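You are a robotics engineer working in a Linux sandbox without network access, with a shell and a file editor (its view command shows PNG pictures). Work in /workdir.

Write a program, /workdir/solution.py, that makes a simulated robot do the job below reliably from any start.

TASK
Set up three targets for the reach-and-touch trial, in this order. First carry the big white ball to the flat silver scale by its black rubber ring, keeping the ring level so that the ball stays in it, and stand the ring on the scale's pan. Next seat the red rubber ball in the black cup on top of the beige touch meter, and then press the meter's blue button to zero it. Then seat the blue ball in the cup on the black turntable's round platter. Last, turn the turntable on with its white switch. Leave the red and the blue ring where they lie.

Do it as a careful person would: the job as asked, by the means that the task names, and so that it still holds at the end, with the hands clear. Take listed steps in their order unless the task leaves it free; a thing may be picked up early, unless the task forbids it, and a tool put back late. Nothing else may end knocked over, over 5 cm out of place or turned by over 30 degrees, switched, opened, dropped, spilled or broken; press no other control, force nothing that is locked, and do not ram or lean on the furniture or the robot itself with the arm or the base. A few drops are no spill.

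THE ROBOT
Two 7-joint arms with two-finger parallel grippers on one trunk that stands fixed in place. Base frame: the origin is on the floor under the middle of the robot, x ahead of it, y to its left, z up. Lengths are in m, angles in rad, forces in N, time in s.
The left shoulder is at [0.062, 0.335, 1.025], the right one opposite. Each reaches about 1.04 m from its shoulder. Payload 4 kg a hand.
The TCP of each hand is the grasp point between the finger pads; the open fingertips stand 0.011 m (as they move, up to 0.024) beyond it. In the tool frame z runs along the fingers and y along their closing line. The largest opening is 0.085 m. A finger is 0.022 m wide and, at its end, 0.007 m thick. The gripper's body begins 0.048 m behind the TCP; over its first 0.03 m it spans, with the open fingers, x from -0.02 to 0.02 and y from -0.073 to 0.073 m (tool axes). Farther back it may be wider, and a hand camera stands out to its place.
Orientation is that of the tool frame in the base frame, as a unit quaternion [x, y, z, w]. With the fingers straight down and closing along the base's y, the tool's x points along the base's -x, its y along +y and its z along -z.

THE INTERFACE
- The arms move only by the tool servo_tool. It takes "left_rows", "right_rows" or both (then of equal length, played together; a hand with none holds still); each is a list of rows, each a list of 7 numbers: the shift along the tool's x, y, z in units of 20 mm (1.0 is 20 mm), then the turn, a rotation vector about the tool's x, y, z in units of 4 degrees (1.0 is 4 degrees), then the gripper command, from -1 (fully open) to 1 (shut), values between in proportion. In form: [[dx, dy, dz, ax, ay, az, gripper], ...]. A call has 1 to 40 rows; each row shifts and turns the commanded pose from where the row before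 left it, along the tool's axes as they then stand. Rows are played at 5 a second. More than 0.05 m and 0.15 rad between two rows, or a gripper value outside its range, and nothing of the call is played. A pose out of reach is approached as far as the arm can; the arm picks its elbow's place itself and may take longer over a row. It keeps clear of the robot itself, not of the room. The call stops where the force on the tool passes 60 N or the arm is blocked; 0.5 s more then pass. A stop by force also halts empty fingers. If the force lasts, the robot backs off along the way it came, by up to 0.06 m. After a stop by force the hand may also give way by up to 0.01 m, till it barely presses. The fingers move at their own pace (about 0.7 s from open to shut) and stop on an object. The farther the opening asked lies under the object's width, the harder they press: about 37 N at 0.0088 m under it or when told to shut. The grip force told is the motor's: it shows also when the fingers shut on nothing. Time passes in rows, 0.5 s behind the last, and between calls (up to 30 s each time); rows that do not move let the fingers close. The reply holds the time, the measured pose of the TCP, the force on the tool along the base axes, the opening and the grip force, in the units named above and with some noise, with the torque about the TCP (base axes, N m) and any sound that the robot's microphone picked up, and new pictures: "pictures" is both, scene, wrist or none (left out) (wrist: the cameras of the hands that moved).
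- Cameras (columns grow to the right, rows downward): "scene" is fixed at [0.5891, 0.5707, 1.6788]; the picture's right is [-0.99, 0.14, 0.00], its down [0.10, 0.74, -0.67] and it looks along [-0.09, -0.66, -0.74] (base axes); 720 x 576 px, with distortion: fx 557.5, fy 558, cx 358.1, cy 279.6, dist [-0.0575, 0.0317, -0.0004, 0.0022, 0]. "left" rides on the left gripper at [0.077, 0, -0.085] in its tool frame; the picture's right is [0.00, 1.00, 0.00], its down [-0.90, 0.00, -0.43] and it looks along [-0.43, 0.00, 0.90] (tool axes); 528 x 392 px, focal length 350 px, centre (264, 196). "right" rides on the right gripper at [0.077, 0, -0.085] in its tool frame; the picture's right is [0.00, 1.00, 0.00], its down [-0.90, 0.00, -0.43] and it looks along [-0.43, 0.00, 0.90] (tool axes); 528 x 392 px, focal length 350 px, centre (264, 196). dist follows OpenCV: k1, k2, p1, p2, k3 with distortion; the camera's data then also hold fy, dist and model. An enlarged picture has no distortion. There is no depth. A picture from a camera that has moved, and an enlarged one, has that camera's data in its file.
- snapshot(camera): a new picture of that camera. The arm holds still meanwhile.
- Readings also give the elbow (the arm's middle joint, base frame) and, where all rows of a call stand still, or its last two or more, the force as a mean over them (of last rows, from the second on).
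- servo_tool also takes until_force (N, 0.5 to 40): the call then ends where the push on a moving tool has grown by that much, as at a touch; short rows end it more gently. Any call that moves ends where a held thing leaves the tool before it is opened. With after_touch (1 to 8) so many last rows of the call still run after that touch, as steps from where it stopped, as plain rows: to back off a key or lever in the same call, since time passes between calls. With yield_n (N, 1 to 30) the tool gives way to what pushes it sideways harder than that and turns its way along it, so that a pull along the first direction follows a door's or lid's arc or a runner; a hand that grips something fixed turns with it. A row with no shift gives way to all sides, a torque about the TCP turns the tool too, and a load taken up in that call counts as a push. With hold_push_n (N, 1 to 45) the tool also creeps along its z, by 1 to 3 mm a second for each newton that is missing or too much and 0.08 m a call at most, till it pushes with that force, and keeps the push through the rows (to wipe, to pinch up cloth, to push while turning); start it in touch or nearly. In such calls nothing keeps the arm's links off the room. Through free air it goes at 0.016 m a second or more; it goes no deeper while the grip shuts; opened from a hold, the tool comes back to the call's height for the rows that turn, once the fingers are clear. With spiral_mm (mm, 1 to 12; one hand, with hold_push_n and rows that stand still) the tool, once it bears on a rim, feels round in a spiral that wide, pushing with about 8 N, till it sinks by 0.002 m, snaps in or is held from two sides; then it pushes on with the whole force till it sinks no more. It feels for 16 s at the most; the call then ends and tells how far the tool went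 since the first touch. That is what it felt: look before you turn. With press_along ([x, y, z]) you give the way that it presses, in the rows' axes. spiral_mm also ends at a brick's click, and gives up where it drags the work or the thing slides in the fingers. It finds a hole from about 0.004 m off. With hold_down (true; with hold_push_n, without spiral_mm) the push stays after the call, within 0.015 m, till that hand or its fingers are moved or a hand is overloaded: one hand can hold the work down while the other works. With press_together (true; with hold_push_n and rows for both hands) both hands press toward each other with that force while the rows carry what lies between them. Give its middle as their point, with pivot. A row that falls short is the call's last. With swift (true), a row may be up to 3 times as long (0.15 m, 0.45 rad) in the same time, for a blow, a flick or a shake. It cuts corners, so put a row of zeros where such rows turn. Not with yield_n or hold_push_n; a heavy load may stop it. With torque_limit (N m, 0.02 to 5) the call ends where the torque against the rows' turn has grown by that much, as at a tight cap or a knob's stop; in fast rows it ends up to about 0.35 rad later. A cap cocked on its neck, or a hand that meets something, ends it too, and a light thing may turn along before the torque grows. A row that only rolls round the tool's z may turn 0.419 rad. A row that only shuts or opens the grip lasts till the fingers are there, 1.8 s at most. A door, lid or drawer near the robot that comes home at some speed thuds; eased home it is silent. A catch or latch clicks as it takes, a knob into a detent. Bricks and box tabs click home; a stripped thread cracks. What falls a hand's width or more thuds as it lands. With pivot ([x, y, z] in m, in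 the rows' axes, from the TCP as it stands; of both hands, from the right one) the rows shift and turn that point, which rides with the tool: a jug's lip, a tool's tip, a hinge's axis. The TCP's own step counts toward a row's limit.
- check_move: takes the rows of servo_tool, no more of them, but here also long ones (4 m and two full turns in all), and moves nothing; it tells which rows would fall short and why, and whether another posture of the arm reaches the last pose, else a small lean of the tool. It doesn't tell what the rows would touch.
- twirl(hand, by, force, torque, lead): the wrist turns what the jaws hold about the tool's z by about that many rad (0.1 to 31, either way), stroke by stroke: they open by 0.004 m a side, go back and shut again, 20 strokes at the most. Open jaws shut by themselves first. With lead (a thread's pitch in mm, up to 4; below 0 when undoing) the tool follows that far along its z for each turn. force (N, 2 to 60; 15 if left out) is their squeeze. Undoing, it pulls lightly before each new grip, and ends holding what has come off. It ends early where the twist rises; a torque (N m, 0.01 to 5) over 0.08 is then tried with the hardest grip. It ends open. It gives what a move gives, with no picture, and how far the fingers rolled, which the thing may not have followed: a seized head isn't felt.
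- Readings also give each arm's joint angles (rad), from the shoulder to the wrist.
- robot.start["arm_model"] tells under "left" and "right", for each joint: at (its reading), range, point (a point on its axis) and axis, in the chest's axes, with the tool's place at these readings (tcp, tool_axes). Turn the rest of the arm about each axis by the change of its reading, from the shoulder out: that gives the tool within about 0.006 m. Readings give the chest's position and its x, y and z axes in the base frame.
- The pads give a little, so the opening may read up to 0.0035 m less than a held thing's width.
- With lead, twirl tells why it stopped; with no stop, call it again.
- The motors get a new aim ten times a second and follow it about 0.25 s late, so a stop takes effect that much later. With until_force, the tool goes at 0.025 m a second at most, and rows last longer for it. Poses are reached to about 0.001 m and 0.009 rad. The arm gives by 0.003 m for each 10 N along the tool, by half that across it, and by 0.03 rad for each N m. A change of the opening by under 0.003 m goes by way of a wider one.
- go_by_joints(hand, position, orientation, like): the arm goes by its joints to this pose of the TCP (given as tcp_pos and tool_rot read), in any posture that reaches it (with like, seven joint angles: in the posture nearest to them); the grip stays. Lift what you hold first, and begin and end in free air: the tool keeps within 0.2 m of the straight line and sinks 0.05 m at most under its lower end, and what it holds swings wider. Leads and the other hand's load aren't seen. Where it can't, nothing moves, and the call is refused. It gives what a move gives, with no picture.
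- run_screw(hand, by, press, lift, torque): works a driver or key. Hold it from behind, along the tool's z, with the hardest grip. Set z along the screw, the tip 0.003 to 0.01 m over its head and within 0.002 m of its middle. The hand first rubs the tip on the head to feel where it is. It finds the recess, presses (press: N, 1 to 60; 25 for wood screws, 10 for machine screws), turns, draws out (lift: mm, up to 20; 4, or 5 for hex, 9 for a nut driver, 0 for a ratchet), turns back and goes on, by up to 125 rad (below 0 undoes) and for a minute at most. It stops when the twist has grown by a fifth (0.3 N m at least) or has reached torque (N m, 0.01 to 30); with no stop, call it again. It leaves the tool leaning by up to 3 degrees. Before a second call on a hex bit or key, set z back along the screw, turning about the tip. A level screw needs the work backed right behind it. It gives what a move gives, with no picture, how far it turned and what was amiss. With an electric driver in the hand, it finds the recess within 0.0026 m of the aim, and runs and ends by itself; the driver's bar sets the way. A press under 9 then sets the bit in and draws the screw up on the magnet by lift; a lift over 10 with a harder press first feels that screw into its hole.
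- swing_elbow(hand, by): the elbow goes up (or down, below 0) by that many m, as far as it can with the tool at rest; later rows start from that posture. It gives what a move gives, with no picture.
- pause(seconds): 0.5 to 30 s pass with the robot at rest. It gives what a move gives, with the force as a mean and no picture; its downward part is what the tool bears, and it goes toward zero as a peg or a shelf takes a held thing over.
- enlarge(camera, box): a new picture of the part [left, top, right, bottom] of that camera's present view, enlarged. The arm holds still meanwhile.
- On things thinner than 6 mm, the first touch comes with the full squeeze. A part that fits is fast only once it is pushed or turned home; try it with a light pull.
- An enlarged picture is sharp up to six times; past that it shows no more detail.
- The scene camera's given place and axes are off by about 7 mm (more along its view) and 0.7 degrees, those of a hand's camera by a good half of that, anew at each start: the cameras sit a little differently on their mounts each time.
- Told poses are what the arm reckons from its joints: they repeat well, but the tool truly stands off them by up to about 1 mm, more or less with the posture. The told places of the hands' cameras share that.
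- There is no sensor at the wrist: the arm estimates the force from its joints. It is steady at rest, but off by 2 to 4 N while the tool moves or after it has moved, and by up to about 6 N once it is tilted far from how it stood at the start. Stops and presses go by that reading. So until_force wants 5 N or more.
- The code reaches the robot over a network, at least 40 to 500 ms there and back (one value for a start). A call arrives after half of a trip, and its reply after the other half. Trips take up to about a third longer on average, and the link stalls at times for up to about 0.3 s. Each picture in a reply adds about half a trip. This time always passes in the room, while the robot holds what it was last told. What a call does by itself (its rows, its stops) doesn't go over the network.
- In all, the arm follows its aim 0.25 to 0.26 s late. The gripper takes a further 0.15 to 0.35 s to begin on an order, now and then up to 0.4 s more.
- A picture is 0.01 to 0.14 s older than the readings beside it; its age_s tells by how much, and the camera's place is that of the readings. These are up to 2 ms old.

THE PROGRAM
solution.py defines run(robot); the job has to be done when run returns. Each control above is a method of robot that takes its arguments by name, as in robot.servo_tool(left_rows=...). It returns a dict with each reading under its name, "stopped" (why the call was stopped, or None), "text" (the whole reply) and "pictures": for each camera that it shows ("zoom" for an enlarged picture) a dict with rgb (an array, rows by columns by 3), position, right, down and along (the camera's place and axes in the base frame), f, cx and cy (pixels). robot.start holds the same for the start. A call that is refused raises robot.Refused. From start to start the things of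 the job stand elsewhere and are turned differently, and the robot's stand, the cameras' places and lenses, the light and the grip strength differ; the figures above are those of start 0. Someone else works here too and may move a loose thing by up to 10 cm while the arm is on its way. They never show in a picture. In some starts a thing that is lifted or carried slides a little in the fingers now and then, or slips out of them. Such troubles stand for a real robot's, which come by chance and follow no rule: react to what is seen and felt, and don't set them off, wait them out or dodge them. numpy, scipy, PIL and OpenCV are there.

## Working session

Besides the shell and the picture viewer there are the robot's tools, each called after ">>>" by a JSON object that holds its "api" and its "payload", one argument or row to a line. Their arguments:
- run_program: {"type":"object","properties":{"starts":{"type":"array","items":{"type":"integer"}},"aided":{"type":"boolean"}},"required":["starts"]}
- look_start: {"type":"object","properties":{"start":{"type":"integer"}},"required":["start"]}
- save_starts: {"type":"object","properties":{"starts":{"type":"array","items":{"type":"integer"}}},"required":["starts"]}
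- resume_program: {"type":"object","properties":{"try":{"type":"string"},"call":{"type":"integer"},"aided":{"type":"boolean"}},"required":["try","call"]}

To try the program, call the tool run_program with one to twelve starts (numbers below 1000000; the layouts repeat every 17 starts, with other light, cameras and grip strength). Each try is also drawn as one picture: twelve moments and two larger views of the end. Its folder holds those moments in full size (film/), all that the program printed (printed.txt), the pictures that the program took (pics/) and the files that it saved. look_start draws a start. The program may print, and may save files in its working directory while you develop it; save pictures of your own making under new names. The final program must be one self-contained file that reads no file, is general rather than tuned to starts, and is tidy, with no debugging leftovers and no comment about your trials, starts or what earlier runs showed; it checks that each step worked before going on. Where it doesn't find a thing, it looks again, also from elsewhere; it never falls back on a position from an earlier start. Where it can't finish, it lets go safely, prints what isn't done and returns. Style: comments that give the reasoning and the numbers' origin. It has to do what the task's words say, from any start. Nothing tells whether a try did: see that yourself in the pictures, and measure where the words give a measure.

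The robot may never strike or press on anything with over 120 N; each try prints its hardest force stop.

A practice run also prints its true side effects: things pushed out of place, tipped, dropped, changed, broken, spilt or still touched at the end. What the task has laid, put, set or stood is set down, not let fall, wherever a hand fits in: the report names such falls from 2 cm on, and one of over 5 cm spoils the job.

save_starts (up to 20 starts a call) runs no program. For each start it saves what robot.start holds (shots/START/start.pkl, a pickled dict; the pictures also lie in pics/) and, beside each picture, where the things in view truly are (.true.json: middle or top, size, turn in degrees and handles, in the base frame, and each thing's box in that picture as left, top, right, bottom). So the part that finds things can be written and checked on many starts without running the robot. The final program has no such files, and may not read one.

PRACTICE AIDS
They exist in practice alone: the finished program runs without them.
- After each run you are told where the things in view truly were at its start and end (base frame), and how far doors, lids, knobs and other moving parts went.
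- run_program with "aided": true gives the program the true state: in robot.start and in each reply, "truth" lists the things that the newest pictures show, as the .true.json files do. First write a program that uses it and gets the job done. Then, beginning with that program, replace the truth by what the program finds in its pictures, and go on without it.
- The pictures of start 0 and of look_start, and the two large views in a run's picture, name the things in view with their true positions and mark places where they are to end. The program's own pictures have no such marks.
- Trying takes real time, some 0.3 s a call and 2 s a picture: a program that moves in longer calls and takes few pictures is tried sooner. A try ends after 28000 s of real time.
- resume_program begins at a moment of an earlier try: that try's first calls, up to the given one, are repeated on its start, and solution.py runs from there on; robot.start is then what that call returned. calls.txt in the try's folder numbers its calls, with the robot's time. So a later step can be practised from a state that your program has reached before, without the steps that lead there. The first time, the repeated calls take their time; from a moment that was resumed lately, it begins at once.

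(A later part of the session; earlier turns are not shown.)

>>> {"api": "run_program", "payload": {
  "starts": [2,4,5,9,13,15,23,27],
  "aided": true
}}

```text
start 2: the program ran to its end; ended at 154 s after 77 calls; force stops 1, the hardest at 62 N; side effects: none; picture: runs/007_start2/film.png
truly, at the start (base frame, m): rubber ball ring middle [0.66, -0.37, 0.857], turned -90.0 degrees; bench scale pan top [0.438, -0.075, 0.868], turned -90.0 degrees; red ball middle [0.47, -0.33, 0.88], turned -90.0 degrees; touch meter seat top [0.71, -0.12, 0.917], turned -90.0 degrees; zero button middle [0.579, -0.165, 0.909], slid to -0.0 (shut 0.0, open 0.004); blue ball middle [0.43, 0.13, 0.878], turned -90.0 degrees; turntable cup top [0.725, 0.095, 0.914], turned -90.0 degrees; turntable switch middle [0.572, 0.22, 0.905], turned to -25.0 degrees (shut -25.0, open 25.0); bench scale tare button middle [0.334, -0.13, 0.869], slid to -0.0 (shut 0.0, open 0.002); rubber ball ring middle [0.47, -0.33, 0.857], turned -90.0 degrees; bench scale middle [0.42, -0.075, 0.859], turned -90.0 degrees; rubber ball ring middle [0.43, 0.13, 0.857], turned -90.0 degrees; touch meter switch middle [0.583, -0.072, 0.91], turned to 25.0 degrees (shut -25.0, open 25.0); speed dial middle [0.578, 0.07, 0.91], turned to -50.0 degrees (shut -50.0, open 50.0); white ball middle [0.66, -0.37, 0.902], turned -90.0 degrees; touch meter cup middle [0.71, -0.12, 0.92], slid to 0.0 (shut -0.001, open 0.006)
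truly, at the end (base frame, m): rubber ball ring middle [0.66, -0.37, 0.857], turned -90.0 degrees; bench scale pan top [0.438, -0.075, 0.868], turned -90.0 degrees; red ball middle [0.47, -0.33, 0.88], turned -90.0 degrees; touch meter seat top [0.71, -0.12, 0.917], turned -90.0 degrees; zero button middle [0.579, -0.165, 0.909], slid to -0.0 (shut 0.0, open 0.004); blue ball middle [0.718, 0.094, 0.941], turned -89.0 degrees; turntable cup top [0.719, 0.095, 0.914], turned -98.0 degrees; turntable switch middle [0.582, 0.22, 0.905], turned to 25.0 degrees (shut -25.0, open 25.0); white ball middle [0.66, -0.37, 0.902], turned -90.0 degrees; rubber ball ring middle [0.47, -0.33, 0.857], turned -90.0 degrees; turntable platter middle [0.724, 0.132, 0.906], turned to 352.0 degrees (shut 0.0, open 360.0); reset button middle [0.68, 0.335, 0.899], slid to -0.0 (shut 0.0, open 0.004); speed dial middle [0.578, 0.07, 0.91], turned to -50.0 degrees (shut -50.0, open 50.0); roll timer switch middle [0.673, 0.405, 0.9], turned to -25.0 degrees (shut -25.0, open 25.0); touch meter switch middle [0.583, -0.072, 0.91], turned to 25.0 degrees (shut -25.0, open 25.0); touch meter cup middle [0.71, -0.12, 0.92], slid to 0.0 (shut -0.001, open 0.006)
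truly, parts that move: zero button slides from 0 (shut) to 4 (open) mm: -0 at the start, -0 to 3.7 on the way, -0 at the end; turntable switch turns from -25 (shut) to 25 (open) degrees: -25 at the start, -25 to 25 on the way, 25 at the end; bench scale tare button slides from 0 (shut) to 2 (open) mm: -0 at the start, -0 to -0 on the way, -0 at the end; touch meter switch turns from -25 (shut) to 25 (open) degrees: 25 at the start, 25 to 25 on the way, 25 at the end; speed dial turns from -50 (shut) to 50 (open) degrees: -50 at the start, -50 to -50 on the way, -50 at the end; touch meter cup slides from -1 (shut) to 6 (open) mm: 0 at the start, 0 to 1.7 on the way, 0 at the end; turntable platter turns from 0 (shut) to 360 (open) degrees: 0 at the start, -0.4 to 352 on the way, 352 at the end; reset button slides from 0 (shut) to 4 (open) mm: -0 at the start, -0 to -0 on the way, -0 at the end

start 4: the program ran to its end; ended at 134 s after 77 calls; force stops 0; side effects: white ball on the floor; picture: runs/007_start4/film.png
truly, at the start (base frame, m): rubber ball ring middle [0.71, -0.32, 0.857], turned -90.0 degrees; bench scale pan top [0.488, -0.14, 0.868], turned -90.0 degrees; red ball middle [0.52, -0.28, 0.88], turned -90.0 degrees; touch meter seat top [0.76, -0.07, 0.917], turned -90.0 degrees; zero button middle [0.629, -0.115, 0.909], slid to -0.0 (shut 0.0, open 0.004); blue ball middle [0.48, 0.18, 0.878], turned -90.0 degrees; turntable cup top [0.775, 0.145, 0.914], turned -90.0 degrees; turntable switch middle [0.622, 0.27, 0.905], turned to -25.0 degrees (shut -25.0, open 25.0); rubber ball ring middle [0.48, 0.18, 0.857], turned -90.0 degrees; speed dial middle [0.628, 0.12, 0.91], turned to -50.0 degrees (shut -50.0,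 open 50.0); touch meter switch middle [0.633, -0.022, 0.91], turned to 25.0 degrees (shut -25.0, open 25.0); bench scale middle [0.47, -0.14, 0.859], turned -90.0 degrees; bench scale tare button middle [0.384, -0.195, 0.869], slid to -0.0 (shut 0.0, open 0.002)
truly, at the end (base frame, m): rubber ball ring middle [0.62, -0.2, 0.857], turned -126.0 degrees; bench scale pan top [0.488, -0.14, 0.868], turned -90.0 degrees; red ball middle [0.757, -0.066, 0.947], turned -73.0 degrees; touch meter seat top [0.76, -0.07, 0.917], turned -90.0 degrees; zero button middle [0.629, -0.115, 0.909], slid to -0.0 (shut 0.0, open 0.004); blue ball middle [0.75, 0.151, 0.941], turned -111.0 degrees; turntable cup top [0.756, 0.149, 0.914], turned -116.0 degrees; turntable switch middle [0.632, 0.27, 0.905], turned to 25.0 degrees (shut -25.0, open 25.0); rubber ball ring middle [0.52, -0.28, 0.857], turned -90.0 degrees; speed dial middle [0.628, 0.12, 0.91], turned to -50.0 degrees (shut -50.0, open 50.0); turntable platter middle [0.772, 0.183, 0.906], turned to 334.3 degrees (shut 0.0, open 360.0); reset button middle [0.73, 0.385, 0.899], slid to -0.0 (shut 0.0, open 0.004); bench scale tare button middle [0.384, -0.195, 0.869], slid to -0.0 (shut 0.0, open 0.002); touch meter switch middle [0.633, -0.022, 0.91], turned to 25.0 degrees (shut -25.0, open 25.0); roll timer switch middle [0.723, 0.455, 0.9], turned to -25.0 degrees (shut -25.0, open 25.0); bench scale middle [0.47, -0.14, 0.859], turned -90.0 degrees
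truly, parts that move: zero button slides from 0 (shut) to 4 (open) mm: -0 at the start, -0 to 3.7 on the way, -0 at the end; turntable switch turns from -25 (shut) to 25 (open) degrees: -25 at the start, -25 to 25 on the way, 25 at the end; speed dial turns from -50 (shut) to 50 (open) degrees: -50 at the start, -50 to -50 on the way, -50 at the end; touch meter switch turns from -25 (shut) to 25 (open) degrees: 25 at the start, 25 to 25 on the way, 25 at the end; bench scale tare button slides from 0 (shut) to 2 (open) mm: -0 at the start, -0 to -0 on the way, -0 at the end; turntable platter turns from 0 (shut) to 360 (open) degrees: 0 at the start, 0 to 334.3 on the way, 334.3 at the end; reset button slides from 0 (shut) to 4 (open) mm: -0 at the start, -0 to -0 on the way, -0 at the end; roll timer switch turns from -25 (shut) to 25 (open) degrees: -25 at the start, -25 to -25 on the way, -25 at the end

start 5: the program ran to its end; ended at 155 s after 77 calls; force stops 0; side effects: none; picture: runs/007_start5/film.png
truly, at the start (base frame, m): rubber ball ring middle [0.66, -0.27, 0.857], turned -90.0 degrees; bench scale pan top [0.438, 0.086, 0.868], turned -90.0 degrees; red ball middle [0.47, -0.23, 0.88], turned -90.0 degrees; touch meter seat top [0.71, -0.02, 0.917], turned -90.0 degrees; zero button middle [0.579, -0.065, 0.909], slid to -0.0 (shut 0.0, open 0.004); blue ball middle [0.43, 0.23, 0.878], turned -90.0 degrees; turntable cup top [0.725, 0.195, 0.914], turned -90.0 degrees; turntable switch middle [0.572, 0.32, 0.905], turned to -25.0 degrees (shut -25.0, open 25.0); rubber ball ring middle [0.47, -0.23, 0.857], turned -90.0 degrees; touch meter switch middle [0.583, 0.028, 0.91], turned to 25.0 degrees (shut -25.0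, open 25.0); bench scale tare button middle [0.334, 0.031, 0.869], slid to -0.0 (shut 0.0, open 0.002); bench scale middle [0.42, 0.086, 0.859], turned -90.0 degrees; white ball middle [0.66, -0.27, 0.902], turned -90.0 degrees; rubber ball ring middle [0.43, 0.23, 0.857], turned -90.0 degrees; speed dial middle [0.578, 0.17, 0.91], turned to -50.0 degrees (shut -50.0, open 50.0); touch meter cup middle [0.71, -0.02, 0.92], slid to 0.0 (shut -0.001, open 0.006)
truly, at the end (base frame, m): rubber ball ring middle [0.66, -0.27, 0.857], turned -90.0 degrees; bench scale pan top [0.438, 0.086, 0.868], turned -90.0 degrees; red ball middle [0.473, -0.237, 0.88], turned -89.0 degrees; touch meter seat top [0.71, -0.02, 0.917], turned -90.0 degrees; zero button middle [0.579, -0.065, 0.909], slid to -0.0 (shut 0.0, open 0.004); blue ball middle [0.751, 0.202, 0.941], turned -52.0 degrees; turntable cup top [0.751, 0.203, 0.914], turned -55.0 degrees; turntable switch middle [0.582, 0.32, 0.905], turned to 25.0 degrees (shut -25.0, open 25.0); turntable platter middle [0.729, 0.234, 0.906], turned to 394.9 degrees (shut 0.0, open 360.0); speed dial middle [0.578, 0.17, 0.91], turned to -50.0 degrees (shut -50.0, open 50.0); touch meter switch middle [0.583, 0.028, 0.91], turned to 25.0 degrees (shut -25.0, open 25.0); touch meter cup middle [0.71, -0.02, 0.92], slid to 0.0 (shut -0.001, open 0.006); reset button middle [0.68, 0.435, 0.899], slid to -0.0 (shut 0.0, open 0.004); lens cap middle [0.87, 0.055, 0.902], turned -88.0 degrees; lens cap middle [0.9, 0.12, 0.895], turned -98.0 degrees; camera lens middle [0.9, 0.12, 0.874], turned -98.0 degrees
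truly, parts that move: zero button slides from 0 (shut) to 4 (open) mm: -0 at the start, -0 to -0 on the way, -0 at the end; turntable switch turns from -25 (shut) to 25 (open) degrees: -25 at the start, -25 to 25 on the way, 25 at the end; touch meter switch turns from -25 (shut) to 25 (open) degrees: 25 at the start, 25 to 25 on the way, 25 at the end; bench scale tare button slides from 0 (shut) to 2 (open) mm: -0 at the start, -0 to -0 on the way, -0 at the end; speed dial turns from -50 (shut) to 50 (open) degrees: -50 at the start, -50 to -50 on the way, -50 at the end; touch meter cup slides from -1 (shut) to 6 (open) mm: 0 at the start, 0 to 0 on the way, 0 at the end; turntable platter turns from 0 (shut) to 360 (open) degrees: 0 at the start, -0.1 to 394.9 on the way, 394.9 at the end; reset button slides from 0 (shut) to 4 (open) mm: -0 at the start, -0 to -0 on the way, -0 at the end

start 9: the program ran to its end; ended at 128 s after 67 calls; force stops 0; side effects: none; picture: runs/007_start9/film.png
truly, at the start (base frame, m): rubber ball ring middle [0.66, -0.27, 0.857], turned -90.0 degrees; bench scale pan top [0.438, 0.056, 0.868], turned -90.0 degrees; red ball middle [0.47, -0.23, 0.88], turned -90.0 degrees; touch meter seat top [0.71, -0.02, 0.917], turned -90.0 degrees; zero button middle [0.579, -0.065, 0.909], slid to -0.0 (shut 0.0, open 0.004); blue ball middle [0.43, 0.23, 0.878], turned -90.0 degrees; turntable cup top [0.725, 0.195, 0.914], turned -90.0 degrees; turntable switch middle [0.572, 0.32, 0.905], turned to -25.0 degrees (shut -25.0, open 25.0); rubber ball ring middle [0.43, 0.23, 0.857], turned -90.0 degrees; speed dial middle [0.578, 0.17, 0.91], turned to -50.0 degrees (shut -50.0, open 50.0); bench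 scale middle [0.42, 0.056, 0.859], turned -90.0 degrees; touch meter switch middle [0.583, 0.028, 0.91], turned to 25.0 degrees (shut -25.0, open 25.0); bench scale tare button middle [0.334, 0.001, 0.869], slid to -0.0 (shut 0.0, open 0.002); turntable platter middle [0.725, 0.232, 0.906], turned to 0.0 degrees (shut 0.0, open 360.0); touch meter cup middle [0.71, -0.02, 0.92], slid to 0.0 (shut -0.001, open 0.006)
truly, at the end (base frame, m): rubber ball ring middle [0.438, 0.057, 0.875], turned -70.0 degrees; red ball middle [0.709, -0.021, 0.947], turned -79.0 degrees; touch meter seat top [0.71, -0.02, 0.917], turned -90.0 degrees; zero button middle [0.579, -0.065, 0.909], slid to -0.0 (shut 0.0, open 0.004); blue ball middle [0.692, 0.213, 0.941], turned -138.0 degrees; turntable cup top [0.69, 0.212, 0.914], turned -142.0 degrees; turntable switch middle [0.582, 0.32, 0.905], turned to 25.0 degrees (shut -25.0, open 25.0); turntable platter middle [0.719, 0.235, 0.906], turned to 308.2 degrees (shut 0.0, open 360.0); speed dial middle [0.578, 0.17, 0.91], turned to -50.0 degrees (shut -50.0, open 50.0); rubber ball ring middle [0.47, -0.23, 0.857], turned -90.0 degrees; touch meter switch middle [0.583, 0.028, 0.91], turned to 25.0 degrees (shut -25.0, open 25.0); touch meter cup middle [0.71, -0.02, 0.919], slid to 0.0008 (shut -0.001, open 0.006); reset button middle [0.68, 0.435, 0.899], slid to -0.0 (shut 0.0, open 0.004); lens cap middle [0.87, 0.055, 0.902], turned -88.0 degrees; lens cap middle [0.9, 0.12, 0.895], turned -98.0 degrees; white ball middle [0.438, 0.057, 0.92], turned -69.0 degrees
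truly, parts that move: zero button slides from 0 (shut) to 4 (open) mm: -0 at the start, -0 to 3.7 on the way, -0 at the end; turntable switch turns from -25 (shut) to 25 (open) degrees: -25 at the start, -25 to 25 on the way, 25 at the end; speed dial turns from -50 (shut) to 50 (open) degrees: -50 at the start, -50 to -50 on the way, -50 at the end; touch meter switch turns from -25 (shut) to 25 (open) degrees: 25 at the start, 25 to 25 on the way, 25 at the end; bench scale tare button slides from 0 (shut) to 2 (open) mm: -0 at the start, -0 to -0 on the way, -0 at the end; turntable platter turns from 0 (shut) to 360 (open) degrees: 0 at the start, 0 to 308.2 on the way, 308.2 at the end; touch meter cup slides from -1 (shut) to 6 (open) mm: 0 at the start, 0 to 2.2 on the way, 0.8 at the end; reset button slides from 0 (shut) to 4 (open) mm: -0 at the start, -0 to -0 on the way, -0 at the end

start 13: the program ran to its end; ended at 144 s after 67 calls; force stops 0; side effects: none; picture: runs/007_start13/film.png
truly, at the start (base frame, m): rubber ball ring middle [0.71, -0.27, 0.857], turned -90.0 degrees; bench scale pan top [0.419, -0.02, 0.868], turned -90.0 degrees; red ball middle [0.52, -0.23, 0.88], turned -90.0 degrees; touch meter seat top [0.76, -0.02, 0.917], turned -90.0 degrees; zero button middle [0.629, -0.065, 0.909], slid to -0.0 (shut 0.0, open 0.004); blue ball middle [0.48, 0.23, 0.878], turned -90.0 degrees; turntable cup top [0.775, 0.195, 0.914], turned -90.0 degrees; turntable switch middle [0.622, 0.32, 0.905], turned to -25.0 degrees (shut -25.0, open 25.0); rubber ball ring middle [0.48, 0.23, 0.857], turned -90.0 degrees; bench scale middle [0.401, -0.02, 0.859], turned -90.0 degrees; speed dial middle [0.628,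 0.17, 0.91], turned to -50.0 degrees (shut -50.0, open 50.0); bench scale tare button middle [0.315, -0.075, 0.869], slid to -0.0 (shut 0.0, open 0.002); touch meter switch middle [0.633, 0.028, 0.91], turned to 25.0 degrees (shut -25.0, open 25.0)
truly, at the end (base frame, m): rubber ball ring middle [0.42, -0.017, 0.875], turned -60.0 degrees; bench scale pan top [0.419, -0.02, 0.868], turned -90.0 degrees; red ball middle [0.761, -0.022, 0.947], turned -79.0 degrees; touch meter seat top [0.76, -0.02, 0.917], turned -90.0 degrees; zero button middle [0.629, -0.065, 0.909], slid to -0.0 (shut 0.0, open 0.004); blue ball middle [0.778, 0.196, 0.941], turned -83.0 degrees; turntable cup top [0.778, 0.195, 0.914], turned -86.0 degrees; turntable switch middle [0.632, 0.32, 0.905], turned to 25.0 degrees (shut -25.0, open 25.0); speed dial middle [0.628, 0.17, 0.91], turned to -50.0 degrees (shut -50.0, open 50.0); turntable platter middle [0.776, 0.232, 0.906], turned to 364.1 degrees (shut 0.0, open 360.0); rubber ball ring middle [0.52, -0.23, 0.857], turned -90.0 degrees; touch meter switch middle [0.633, 0.028, 0.91], turned to 25.0 degrees (shut -25.0, open 25.0); reset button middle [0.73, 0.435, 0.899], slid to -0.0 (shut 0.0, open 0.004); touch meter cup middle [0.76, -0.02, 0.919], slid to 0.0008 (shut -0.001, open 0.006); rubber ball ring middle [0.48, 0.23, 0.857], turned -90.0 degrees; roll timer switch middle [0.723, 0.505, 0.9], turned to -25.0 degrees (shut -25.0, open 25.0)
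truly, parts that move: zero button slides from 0 (shut) to 4 (open) mm: -0 at the start, -0 to 3.7 on the way, -0 at the end; turntable switch turns from -25 (shut) to 25 (open) degrees: -25 at the start, -25 to 25 on the way, 25 at the end; speed dial turns from -50 (shut) to 50 (open) degrees: -50 at the start, -50 to -50 on the way, -50 at the end; bench scale tare button slides from 0 (shut) to 2 (open) mm: -0 at the start, -0 to -0 on the way, -0 at the end; touch meter switch turns from -25 (shut) to 25 (open) degrees: 25 at the start, 25 to 25 on the way, 25 at the end; turntable platter turns from 0 (shut) to 360 (open) degrees: 0 at the start, 0 to 364.1 on the way, 364.1 at the end; reset button slides from 0 (shut) to 4 (open) mm: -0 at the start, -0 to -0 on the way, -0 at the end; touch meter cup slides from -1 (shut) to 6 (open) mm: 0 at the start, 0 to 2.1 on the way, 0.8 at the end

start 15: the program ran to its end; ended at 149 s after 70 calls; force stops 2, the hardest at 66 N; side effects: scale tipped; spare ring was pushed out of place; scale was pushed out of place; scale tare was pressed out of turn; picture: runs/007_start15/film.png
truly, at the start (base frame, m): rubber ball ring middle [0.66, -0.32, 0.857], turned -90.0 degrees; bench scale pan top [0.438, -0.116, 0.868], turned -90.0 degrees; red ball middle [0.47, -0.28, 0.88], turned -90.0 degrees; touch meter seat top [0.71, -0.07, 0.917], turned -90.0 degrees; zero button middle [0.579, -0.115, 0.909], slid to -0.0 (shut 0.0, open 0.004); blue ball middle [0.43, 0.18, 0.878], turned -90.0 degrees; turntable cup top [0.725, 0.145, 0.914], turned -90.0 degrees; turntable switch middle [0.572, 0.27, 0.905], turned to -25.0 degrees (shut -25.0, open 25.0); bench scale tare button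 middle [0.334, -0.171, 0.869], slid to -0.0 (shut 0.0, open 0.002); bench scale middle [0.42, -0.116, 0.859], turned -90.0 degrees; rubber ball ring middle [0.47, -0.28, 0.857], turned -90.0 degrees; rubber ball ring middle [0.43, 0.18, 0.857], turned -90.0 degrees; touch meter switch middle [0.583, -0.022, 0.91], turned to 25.0 degrees (shut -25.0, open 25.0); speed dial middle [0.578, 0.12, 0.91], turned to -50.0 degrees (shut -50.0, open 50.0); white ball middle [0.66, -0.32, 0.902], turned -90.0 degrees; touch meter cup middle [0.71, -0.07, 0.92], slid to 0.0 (shut -0.001, open 0.006)
truly, at the end (base frame, m): rubber ball ring middle [0.736, -0.284, 0.857], turned -36.0 degrees; bench scale pan top [0.512, -0.161, 0.883], turned 19.0 degrees; red ball middle [0.711, -0.07, 0.947], turned 4.0 degrees; touch meter seat top [0.71, -0.07, 0.917], turned -90.0 degrees; zero button middle [0.579, -0.115, 0.906], slid to 0.0022 (shut 0.0, open 0.004); blue ball middle [0.705, 0.148, 0.941], turned -108.0 degrees; turntable cup top [0.706, 0.149, 0.914], turned -114.0 degrees; turntable switch middle [0.582, 0.27, 0.905], turned to 25.0 degrees (shut -25.0, open 25.0); turntable platter middle [0.722, 0.183, 0.906], turned to 335.7 degrees (shut 0.0, open 360.0); speed dial middle [0.578, 0.12, 0.91], turned to -50.0 degrees (shut -50.0, open 50.0); rubber ball ring middle [0.693, -0.375, 0.857], turned -137.0 degrees; reset button middle [0.68, 0.385, 0.899], slid to -0.0 (shut 0.0, open 0.004); white ball middle [0.736, -0.284, 0.902], turned -11.0 degrees; bench scale middle [0.503, -0.145, 0.891], turned 19.0 degrees; roll timer switch middle [0.673, 0.455, 0.9], turned to -25.0 degrees (shut -25.0, open 25.0); touch meter switch middle [0.583, -0.022, 0.91], turned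 to 25.0 degrees (shut -25.0, open 25.0)
truly, parts that move: zero button slides from 0 (shut) to 4 (open) mm: -0 at the start, -0 to 3.7 on the way, 2.2 at the end; turntable switch turns from -25 (shut) to 25 (open) degrees: -25 at the start, -25 to 25 on the way, 25 at the end; bench scale tare button slides from 0 (shut) to 2 (open) mm: -0 at the start, -0 to -0 on the way, -0 at the end; touch meter switch turns from -25 (shut) to 25 (open) degrees: 25 at the start, 25 to 25 on the way, 25 at the end; speed dial turns from -50 (shut) to 50 (open) degrees: -50 at the start, -50 to -50 on the way, -50 at the end; touch meter cup slides from -1 (shut) to 6 (open) mm: 0 at the start, 0 to 1.7 on the way, 0.8 at the end; turntable platter turns from 0 (shut) to 360 (open) degrees: 0 at the start, 0 to 335.7 on the way, 335.7 at the end; reset button slides from 0 (shut) to 4 (open) mm: -0 at the start, -0 to -0 on the way, -0 at the end

start 23: the program ran to its end; ended at 141 s after 70 calls; force stops 1, the hardest at 60 N; side effects: spare ring was pushed out of place; spare ring was to be left alone; picture: runs/007_start23/film.png
truly, at the start (base frame, m): rubber ball ring middle [0.76, -0.27, 0.857], turned -90.0 degrees; bench scale pan top [0.538, 0.022, 0.868], turned -90.0 degrees; red ball middle [0.57, -0.23, 0.88], turned -90.0 degrees; touch meter seat top [0.81, -0.02, 0.917], turned -90.0 degrees; zero button middle [0.679, -0.065, 0.909], slid to -0.0 (shut 0.0, open 0.004); blue ball middle [0.53, 0.23, 0.878], turned -90.0 degrees; turntable cup top [0.825, 0.195, 0.914], turned -90.0 degrees; turntable switch middle [0.672, 0.32, 0.905], turned to -25.0 degrees (shut -25.0, open 25.0); bench scale tare button middle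 [0.434, -0.033, 0.869], slid to -0.0 (shut 0.0, open 0.002); rubber ball ring middle [0.57, -0.23, 0.857], turned -90.0 degrees; bench scale middle [0.52, 0.022, 0.859], turned -90.0 degrees; touch meter switch middle [0.683, 0.028, 0.91], turned to 25.0 degrees (shut -25.0, open 25.0); rubber ball ring middle [0.53, 0.23, 0.857], turned -90.0 degrees; white ball middle [0.76, -0.27, 0.902], turned -90.0 degrees; speed dial middle [0.678, 0.17, 0.91], turned to -50.0 degrees (shut -50.0, open 50.0)
truly, at the end (base frame, m): rubber ball ring middle [0.76, -0.27, 0.857], turned -90.0 degrees; bench scale pan top [0.538, 0.022, 0.868], turned -90.0 degrees; red ball middle [0.811, -0.02, 0.947], turned 116.0 degrees; touch meter seat top [0.81, -0.02, 0.917], turned -90.0 degrees; zero button middle [0.679, -0.065, 0.909], slid to -0.0 (shut 0.0, open 0.004); blue ball middle [0.788, 0.209, 0.941], turned -137.0 degrees; turntable cup top [0.791, 0.21, 0.914], turned -139.0 degrees; turntable switch middle [0.682, 0.32, 0.905], turned to 25.0 degrees (shut -25.0, open 25.0); speed dial middle [0.678, 0.17, 0.91], turned to -50.0 degrees (shut -50.0, open 50.0); turntable platter middle [0.819, 0.235, 0.906], turned to 311.4 degrees (shut 0.0, open 360.0); touch meter switch middle [0.683, 0.028, 0.91], turned to 25.0 degrees (shut -25.0, open 25.0); white ball middle [0.76, -0.27, 0.902], turned -90.0 degrees; rubber ball ring middle [0.53, 0.23, 0.857], turned -90.0 degrees; rubber ball ring middle [0.558, -0.171, 0.857], turned -87.0 degrees; reset button middle [0.78, 0.435, 0.899], slid to -0.0 (shut 0.0, open 0.004); touch meter cup middle [0.81, -0.02, 0.919], slid to 0.0008 (shut -0.001, open 0.006)
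truly, parts that move: zero button slides from 0 (shut) to 4 (open) mm: -0 at the start, -0 to 3.7 on the way, -0 at the end; turntable switch turns from -25 (shut) to 25 (open) degrees: -25 at the start, -25 to 25 on the way, 25 at the end; bench scale tare button slides from 0 (shut) to 2 (open) mm: -0 at the start, -0 to -0 on the way, -0 at the end; touch meter switch turns from -25 (shut) to 25 (open) degrees: 25 at the start, 25 to 25 on the way, 25 at the end; speed dial turns from -50 (shut) to 50 (open) degrees: -50 at the start, -50 to -50 on the way, -50 at the end; turntable platter turns from 0 (shut) to 360 (open) degrees: 0 at the start, 0 to 311.4 on the way, 311.4 at the end; reset button slides from 0 (shut) to 4 (open) mm: -0 at the start, -0 to -0 on the way, -0 at the end; roll timer switch turns from -25 (shut) to 25 (open) degrees: -25 at the start, -25 to -25 on the way, -25 at the end

start 27: the program ran to its end; ended at 123 s after 67 calls; force stops 0; side effects: none; picture: runs/007_start27/film.png
truly, at the start (base frame, m): rubber ball ring middle [0.76, -0.32, 0.857], turned -90.0 degrees; bench scale pan top [0.538, -0.095, 0.868], turned -90.0 degrees; red ball middle [0.57, -0.28, 0.88], turned -90.0 degrees; touch meter seat top [0.81, -0.07, 0.917], turned -90.0 degrees; zero button middle [0.679, -0.115, 0.909], slid to -0.0 (shut 0.0, open 0.004); blue ball middle [0.53, 0.18, 0.878], turned -90.0 degrees; turntable cup top [0.825, 0.145, 0.914], turned -90.0 degrees; turntable switch middle [0.672, 0.27, 0.905], turned to -25.0 degrees (shut -25.0, open 25.0); rubber ball ring middle [0.53, 0.18, 0.857], turned -90.0 degrees; speed dial middle [0.678, 0.12, 0.91], turned to -50.0 degrees (shut -50.0, open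 50.0); bench scale middle [0.52, -0.095, 0.859], turned -90.0 degrees; bench scale tare button middle [0.434, -0.15, 0.869], slid to -0.0 (shut 0.0, open 0.002)
truly, at the end (base frame, m): rubber ball ring middle [0.54, -0.095, 0.875], turned -81.0 degrees; red ball middle [0.81, -0.07, 0.947], turned -77.0 degrees; touch meter seat top [0.81, -0.07, 0.917], turned -90.0 degrees; zero button middle [0.679, -0.115, 0.909], slid to -0.0 (shut 0.0, open 0.004); blue ball middle [0.783, 0.176, 0.941], turned -158.0 degrees; turntable cup top [0.782, 0.176, 0.914], turned -162.0 degrees; turntable switch middle [0.682, 0.27, 0.905], turned to 25.0 degrees (shut -25.0, open 25.0); speed dial middle [0.678, 0.12, 0.91], turned to -50.0 degrees (shut -50.0, open 50.0); rubber ball ring middle [0.57, -0.28, 0.857], turned -90.0 degrees; turntable platter middle [0.818, 0.187, 0.906], turned to 287.9 degrees (shut 0.0, open 360.0); reset button middle [0.78, 0.385, 0.899], slid to -0.0 (shut 0.0, open 0.004); rubber ball ring middle [0.53, 0.18, 0.857], turned -90.0 degrees; touch meter switch middle [0.683, -0.022, 0.91], turned to 25.0 degrees (shut -25.0, open 25.0); bench scale tare button middle [0.434, -0.15, 0.869], slid to -0.0 (shut 0.0, open 0.002); white ball middle [0.54, -0.095, 0.92], turned -74.0 degrees; roll timer switch middle [0.773, 0.455, 0.9], turned to -25.0 degrees (shut -25.0, open 25.0)
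truly, parts that move: zero button slides from 0 (shut) to 4 (open) mm: -0 at the start, -0 to 3.8 on the way, -0 at the end; turntable switch turns from -25 (shut) to 25 (open) degrees: -25 at the start, -25 to 25 on the way, 25 at the end; speed dial turns from -50 (shut) to 50 (open) degrees: -50 at the start, -50 to -50 on the way, -50 at the end; bench scale tare button slides from 0 (shut) to 2 (open) mm: -0 at the start, -0 to -0 on the way, -0 at the end; turntable platter turns from 0 (shut) to 360 (open) degrees: 0 at the start, 0 to 287.9 on the way, 287.9 at the end; reset button slides from 0 (shut) to 4 (open) mm: -0 at the start, -0 to -0 on the way, -0 at the end; touch meter switch turns from -25 (shut) to 25 (open) degrees: 25 at the start, 25 to 25 on the way, 25 at the end; roll timer switch turns from -25 (shut) to 25 (open) degrees: -25 at the start, -25 to -25 on the way, -25 at the end
```

```bash
cd /workdir; f(){ sed -e 's/right //g; s/rot \[[^]]*\]//; s/ elbow / el /' $1 | cut -c1-170; }; echo == 4; f runs/007_start4/log.txt | grep -v '^     q' | sed -n 9,45p; echo == 5; f runs/007_start5/log.txt | sed -n 7,24p; for s in 2 15 23; do echo == $s; f runs/007_start$s/log.txt | grep -m2 -B3 -A2 -e STOP -e 'out of reach'; done
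```

```text
== 4
   > hand out of reach, approached as far as the arm can: row 6 (row 6: joint 1, 6 at its end (1 is at the shoulder); short by 0.006 m and 0.035 rad)
go [ 0.6754 -0.3613  0.8699] err mm [0.3 1.1 4.8]  F [1.1, -0.6, 0.1] w 0.0851 t 22.9
touch [ 0.0003  0.0009 -0.001 ]
go [ 0.6754 -0.3613  0.8667] err mm [0.1 0.9 4.7]  F [0.8, -1.3, -1.5] w 0.0851 t 27.2
go [ 0.6972 -0.3352  0.8667] err mm [0.3 1.  3.3]  F [-0.7, -1.3, 0.2] w 0.0851 t 28.9
grip -0.65 w 0.0715 gf 3.3 F [-0.2, -1.4, 0.5]
MOVED white ball [ 0.71  -0.32   0.903] [ 0.715 -0.313  0.907] 30.1
grip -1 w 0.0851 gf 0.1 F [-0.4, -1.3, -0.7]
go [ 0.6992 -0.3329  0.8667] err mm [-0.1  1.4  2.8]  F [-0.7, -2.1, -1.2] w 0.0851 t 32.3
MOVED white ball [ 0.715 -0.313  0.907] [ 0.71  -0.318  0.903] 32.3
grip -0.65 w 0.0715 gf 2.9 F [0.6, -2.1, 0.1]
MOVED white ball [ 0.71  -0.318  0.903] [ 0.716 -0.311  0.907] 33.7
grip -1 w 0.0851 gf 0.1 F [1.1, -1.8, -1.2]
go [ 0.7011 -0.3306  0.8667] err mm [0.  0.8 3.1]  F [0.2, -2.1, -1.0] w 0.0851 t 35.7
MOVED white ball [ 0.716 -0.311  0.907] [ 0.712 -0.317  0.903] 35.7
grip -0.65 w 0.072 gf 3.0 F [-0.2, -1.8, 1.4]
MOVED white ball [ 0.712 -0.317  0.903] [ 0.718 -0.309  0.908] 37.1
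grip -1 w 0.0848 gf 0.1 F [1.8, -1.8, -1.2]
go [ 0.703  -0.3283  0.8667] err mm [-0.1  1.   2.9]  F [0.8, -2.1, -1.3] w 0.0851 t 39.1
MOVED white ball [ 0.718 -0.309  0.908] [ 0.713 -0.315  0.903] 39.1
grip -0.65 w 0.0715 gf 3.4 F [0.4, -2.0, -0.4]
MOVED white ball [ 0.713 -0.315  0.903] [ 0.72  -0.307  0.908] 40.3
grip -1 w 0.0851 gf 0.1 F [0.4, -1.3, -1.2]
go [ 0.7049 -0.326   0.8859] err mm [0.4 1.8 2.6]  F [0.8, -1.4, -1.3] w 0.0851 t 43.0
MOVED white ball [ 0.72  -0.307  0.908] [ 0.725 -0.3    0.912] 43.0
go [ 0.7049 -0.326   0.9459] err mm [1.3 4.1 2.9]  F [0.7, -0.5, -3.1] w 0.0851 t 44.4
MOVED white ball [ 0.725 -0.3    0.912] [ 0.715 -0.313  0.902] 44.4
left go [0.3839 0.0087 1.1576] err mm [-0.2 -0.3 -0.4]  F [-1.1, 0.5, -0.9] w 0.0851 t 47.2
go [ 0.4841 -0.1468  0.9459] err mm [-2.5  2.   4.1]  F [-5.7, -5.0, 3.3] w 0.0845 t 50.8
MOVED white ball [ 0.715 -0.313  0.902] [ 0.56  -0.169  0.918] 50.8
gf 0.1 [{'name': 'rubber ball ring', 'centre': [0.619, -0.2, 0.857], 'size': [0.079, 0.079, 0.014], 'yaw': -125.0, 'tilt': 0, 'foot_top_z': [0.85, 0.864]}, {'name': 'whit
go [ 0.4841 -0.1468  0.9039] err mm [-6.6 -0.2 14.5]  F [-21.1, -4.9, 24.7] w 0.0832 t 52.4
go [ 0.4841 -0.1468  0.8889] err mm [-3.1 -0.1  3.8]  F [-4.7, -4.1, 0.1] w 0.0864 t 53.6
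MOVED white ball [ 0.562 -0.172  0.917] [ 0.572 -0.18   0.922] 53.6
touch [-0.0029 -0.0009 -0.001 ]
grip -1 w 0.0851 gf 0.4 F [-2.7, -3.8, 3.8]
go [ 0.4571 -0.1935  0.9052] err mm [-0.5  1.2  4.6]  F [1.6, 0.0, -2.4] w 0.0851 t 60.0
== 5
     q [-0.051, -0.077, 0.187, 1.569, -0.101, 1.216, 0.255] el [0.0289, 0.3341, 1.4437] gf 0.1
go [ 0.4169 -0.08    1.2202] err mm [ 19.6 -61.1 -77.9]  F [1.0, 0.7, 1.5] w 0.0853 t 12.8
   > hand out of reach, approached as far as the arm can: row 1 (row 1: joint 6, 7 at its end (1 is at the shoulder); short by 0.006 m and 0.105 rad)
     q [-0.208, 0.867, -1.916, 1.225, 0.944, 2.051, 3.065] el [0.3669, -0.4091, 1.302] gf 0.2
go [ 0.6469 -0.2     1.2202] err mm [-393.   -96.2 -178.2]  F [-0.1, 0.5, 1.1] w 0.0853 t 15.2
     q [-0.834, 0.977, -2.403, 2.073, 0.625, 1.84, 2.721] el [0.2809, -0.5979, 1.2639] gf 0.1
go [ 0.6311 -0.2565  1.0325] err mm [-397.8   69.2 -152.9]  F [-0.8, 0.0, 1.0] w 0.0853 t 17.5
     q [-0.51, 0.991, -1.778, 2.344, 0.881, 1.182, 2.197] el [0.3581, -0.512, 1.2598] gf 0.0
go [ 0.644  -0.2976  1.0325] err mm [-436.   114.1 -155. ]  F [-0.7, 0.6, 0.3] w 0.0853 t 21.0
   > hand out of reach, approached as far as the arm can: row 9 (row 9: joint 4 at its end (1 is at the shoulder); short by 0.005 m and 0.122 rad)
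     q [-0.227, 0.346, -1.532, 2.527, 0.843, 0.764, 2.831] el [0.1902, -0.3721, 1.423] gf 0.0
STOP stopped in row 6 (hand): the arm was blocked (hand on something outside); 
go [ 0.6125 -0.3266  0.9359] err mm [-378.   189.7  -87.2]  F [-7.4, 5.3, 5.8] w 0.0836 t 23.9
   > stops so far: 1
   > stopped in row 6 (hand): the arm was blocked (hand on something outside); the commanded pose is now the measured one
     q [0.73, 0.979, -0.857, 1.857, 0.735, 1.627, 2.529] el [0.3241, -0.1052, 1.264] gf 0.1
go [ 0.6254 -0.3113  0.8699] err mm [-222.6   97.7  -15.6]  F [-14.2, 1.9, 6.7] w 0.0864 t 27.2
   > hand out of reach, approached as far as the arm can: row 10 (row 10: joint 4, 6 at its end (1 is at the shoulder); short by 0.009 m and 0.052 rad)
== 2
   > hand out of reach, approached as far as the arm can: row 4 (row 4: joint 6, 7 at its end (1 is at the shoulder); short by 0.001 m and 0.175 rad)
left go [0.4169 0.22   1.2202] err mm [ 0.2  0.1 -0.2]  F [-1.3, -1.0, 0.5] w 0.0853 t 5.8
     q [0.792, -0.157, 0.267, 1.534, 0.264, 1.372, -0.522] el [0.0191, 0.379, 1.441] gf 0.1
--
left go [0.4669 0.4    1.1902] err mm [ 2.  -0.6 -0.3]  F [-1.3, -0.6, 0.4] w 0.0853 t 11.9
     q [0.377, -0.101, 0.557, 1.576, -0.033, 1.213, 0.197] el [0.026, 0.3502, 1.4439] gf 0.0
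go [ 0.4169 -0.08    1.2202] err mm [ -15.  -138.9  -78.7]  F [1.0, -0.4, 1.6] w 0.0853 t 12.9
   > hand out of reach, approached as far as the arm can: row 1 (row 1: joint 6, 7 at its end (1 is at the shoulder); short by 0.009 m and 0.105 rad)
     q [-0.478, 0.866, -2.073, 1.417, 0.853, 2.046, 3.063] el [0.3349, -0.4891, 1.302] gf 0.0
go [ 0.6469 -0.2     1.2202] err mm [-426.5 -175.3 -179.4]  F [-0.5, -0.5, 0.5] w 0.0853 t 15.3
== 15
   > hand out of reach, approached as far as the arm can: row 4 (row 4: joint 6, 7 at its end (1 is at the shoulder); short by 0.001 m and 0.175 rad)
left go [0.4169 0.22   1.2202] err mm [0.7 0.3 0.1]  F [-1.0, 0.2, -1.9] w 0.0852 t 5.7
     q [0.515, -0.15, 0.054, 1.534, 0.204, 1.347, -0.461] el [0.008, 0.3651, 1.4412] gf 0.1
--
left go [0.4669 0.4    1.1902] err mm [1.1 0.5 0.5]  F [-1.9, 0.0, -0.6] w 0.0852 t 11.5
     q [0.105, -0.087, 0.326, 1.574, -0.079, 1.213, 0.243] el [0.0262, 0.3392, 1.444] gf 0.1
go [ 0.4169 -0.08    1.2202] err mm [ -10.6 -131.2  -78.3]  F [-0.5, -0.5, 1.1] w 0.0852 t 12.4
   > hand out of reach, approached as far as the arm can: row 1 (row 1: joint 6, 7 at its end (1 is at the shoulder); short by 0.009 m and 0.105 rad)
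     q [-0.443, 0.866, -2.054, 1.396, 0.866, 2.053, 3.058] el [0.3398, -0.4792, 1.302] gf 0.0
go [ 0.6469 -0.2     1.2202] err mm [-421.8 -167.4 -178.5]  F [1.0, 0.2, 0.8] w 0.0852 t 14.6
== 23
   > hand out of reach, approached as far as the arm can: row 4 (row 4: joint 6, 7 at its end (1 is at the shoulder); short by 0.001 m and 0.157 rad)
left go [0.4169 0.22   1.2202] err mm [ 0.6 -0.5  0.6]  F [0.0, 1.5, 1.5] w 0.0852 t 5.9
     q [0.407, -0.141, -0.03, 1.524, 0.176, 1.353, -0.431] el [0.0069, 0.3589, 1.4411] gf 0.1
--
left go [0.4669 0.4    1.1902] err mm [ 2.2 -1.1  0.8]  F [0.8, 2.8, -0.9] w 0.0852 t 10.8
     q [0.014, -0.077, 0.244, 1.564, -0.094, 1.222, 0.253] el [0.029, 0.336, 1.4439] gf 0.1
go [ 0.4169 -0.08    1.2202] err mm [ 15.4 -72.  -78. ]  F [0.4, -1.0, -0.5] w 0.0852 t 11.6
   > hand out of reach, approached as far as the arm can: row 1 (row 1: joint 6, 7 at its end (1 is at the shoulder); short by 0.006 m and 0.105 rad)
     q [-0.248, 0.871, -1.95, 1.258, 0.937, 2.049, 3.065] el [0.365, -0.4211, 1.3001] gf 0.1
go [ 0.6469 -0.2     1.2202] err mm [-394.9 -108.7 -179.9]  F [-0.6, -0.1, -0.5] w 0.0852 t 13.8
```

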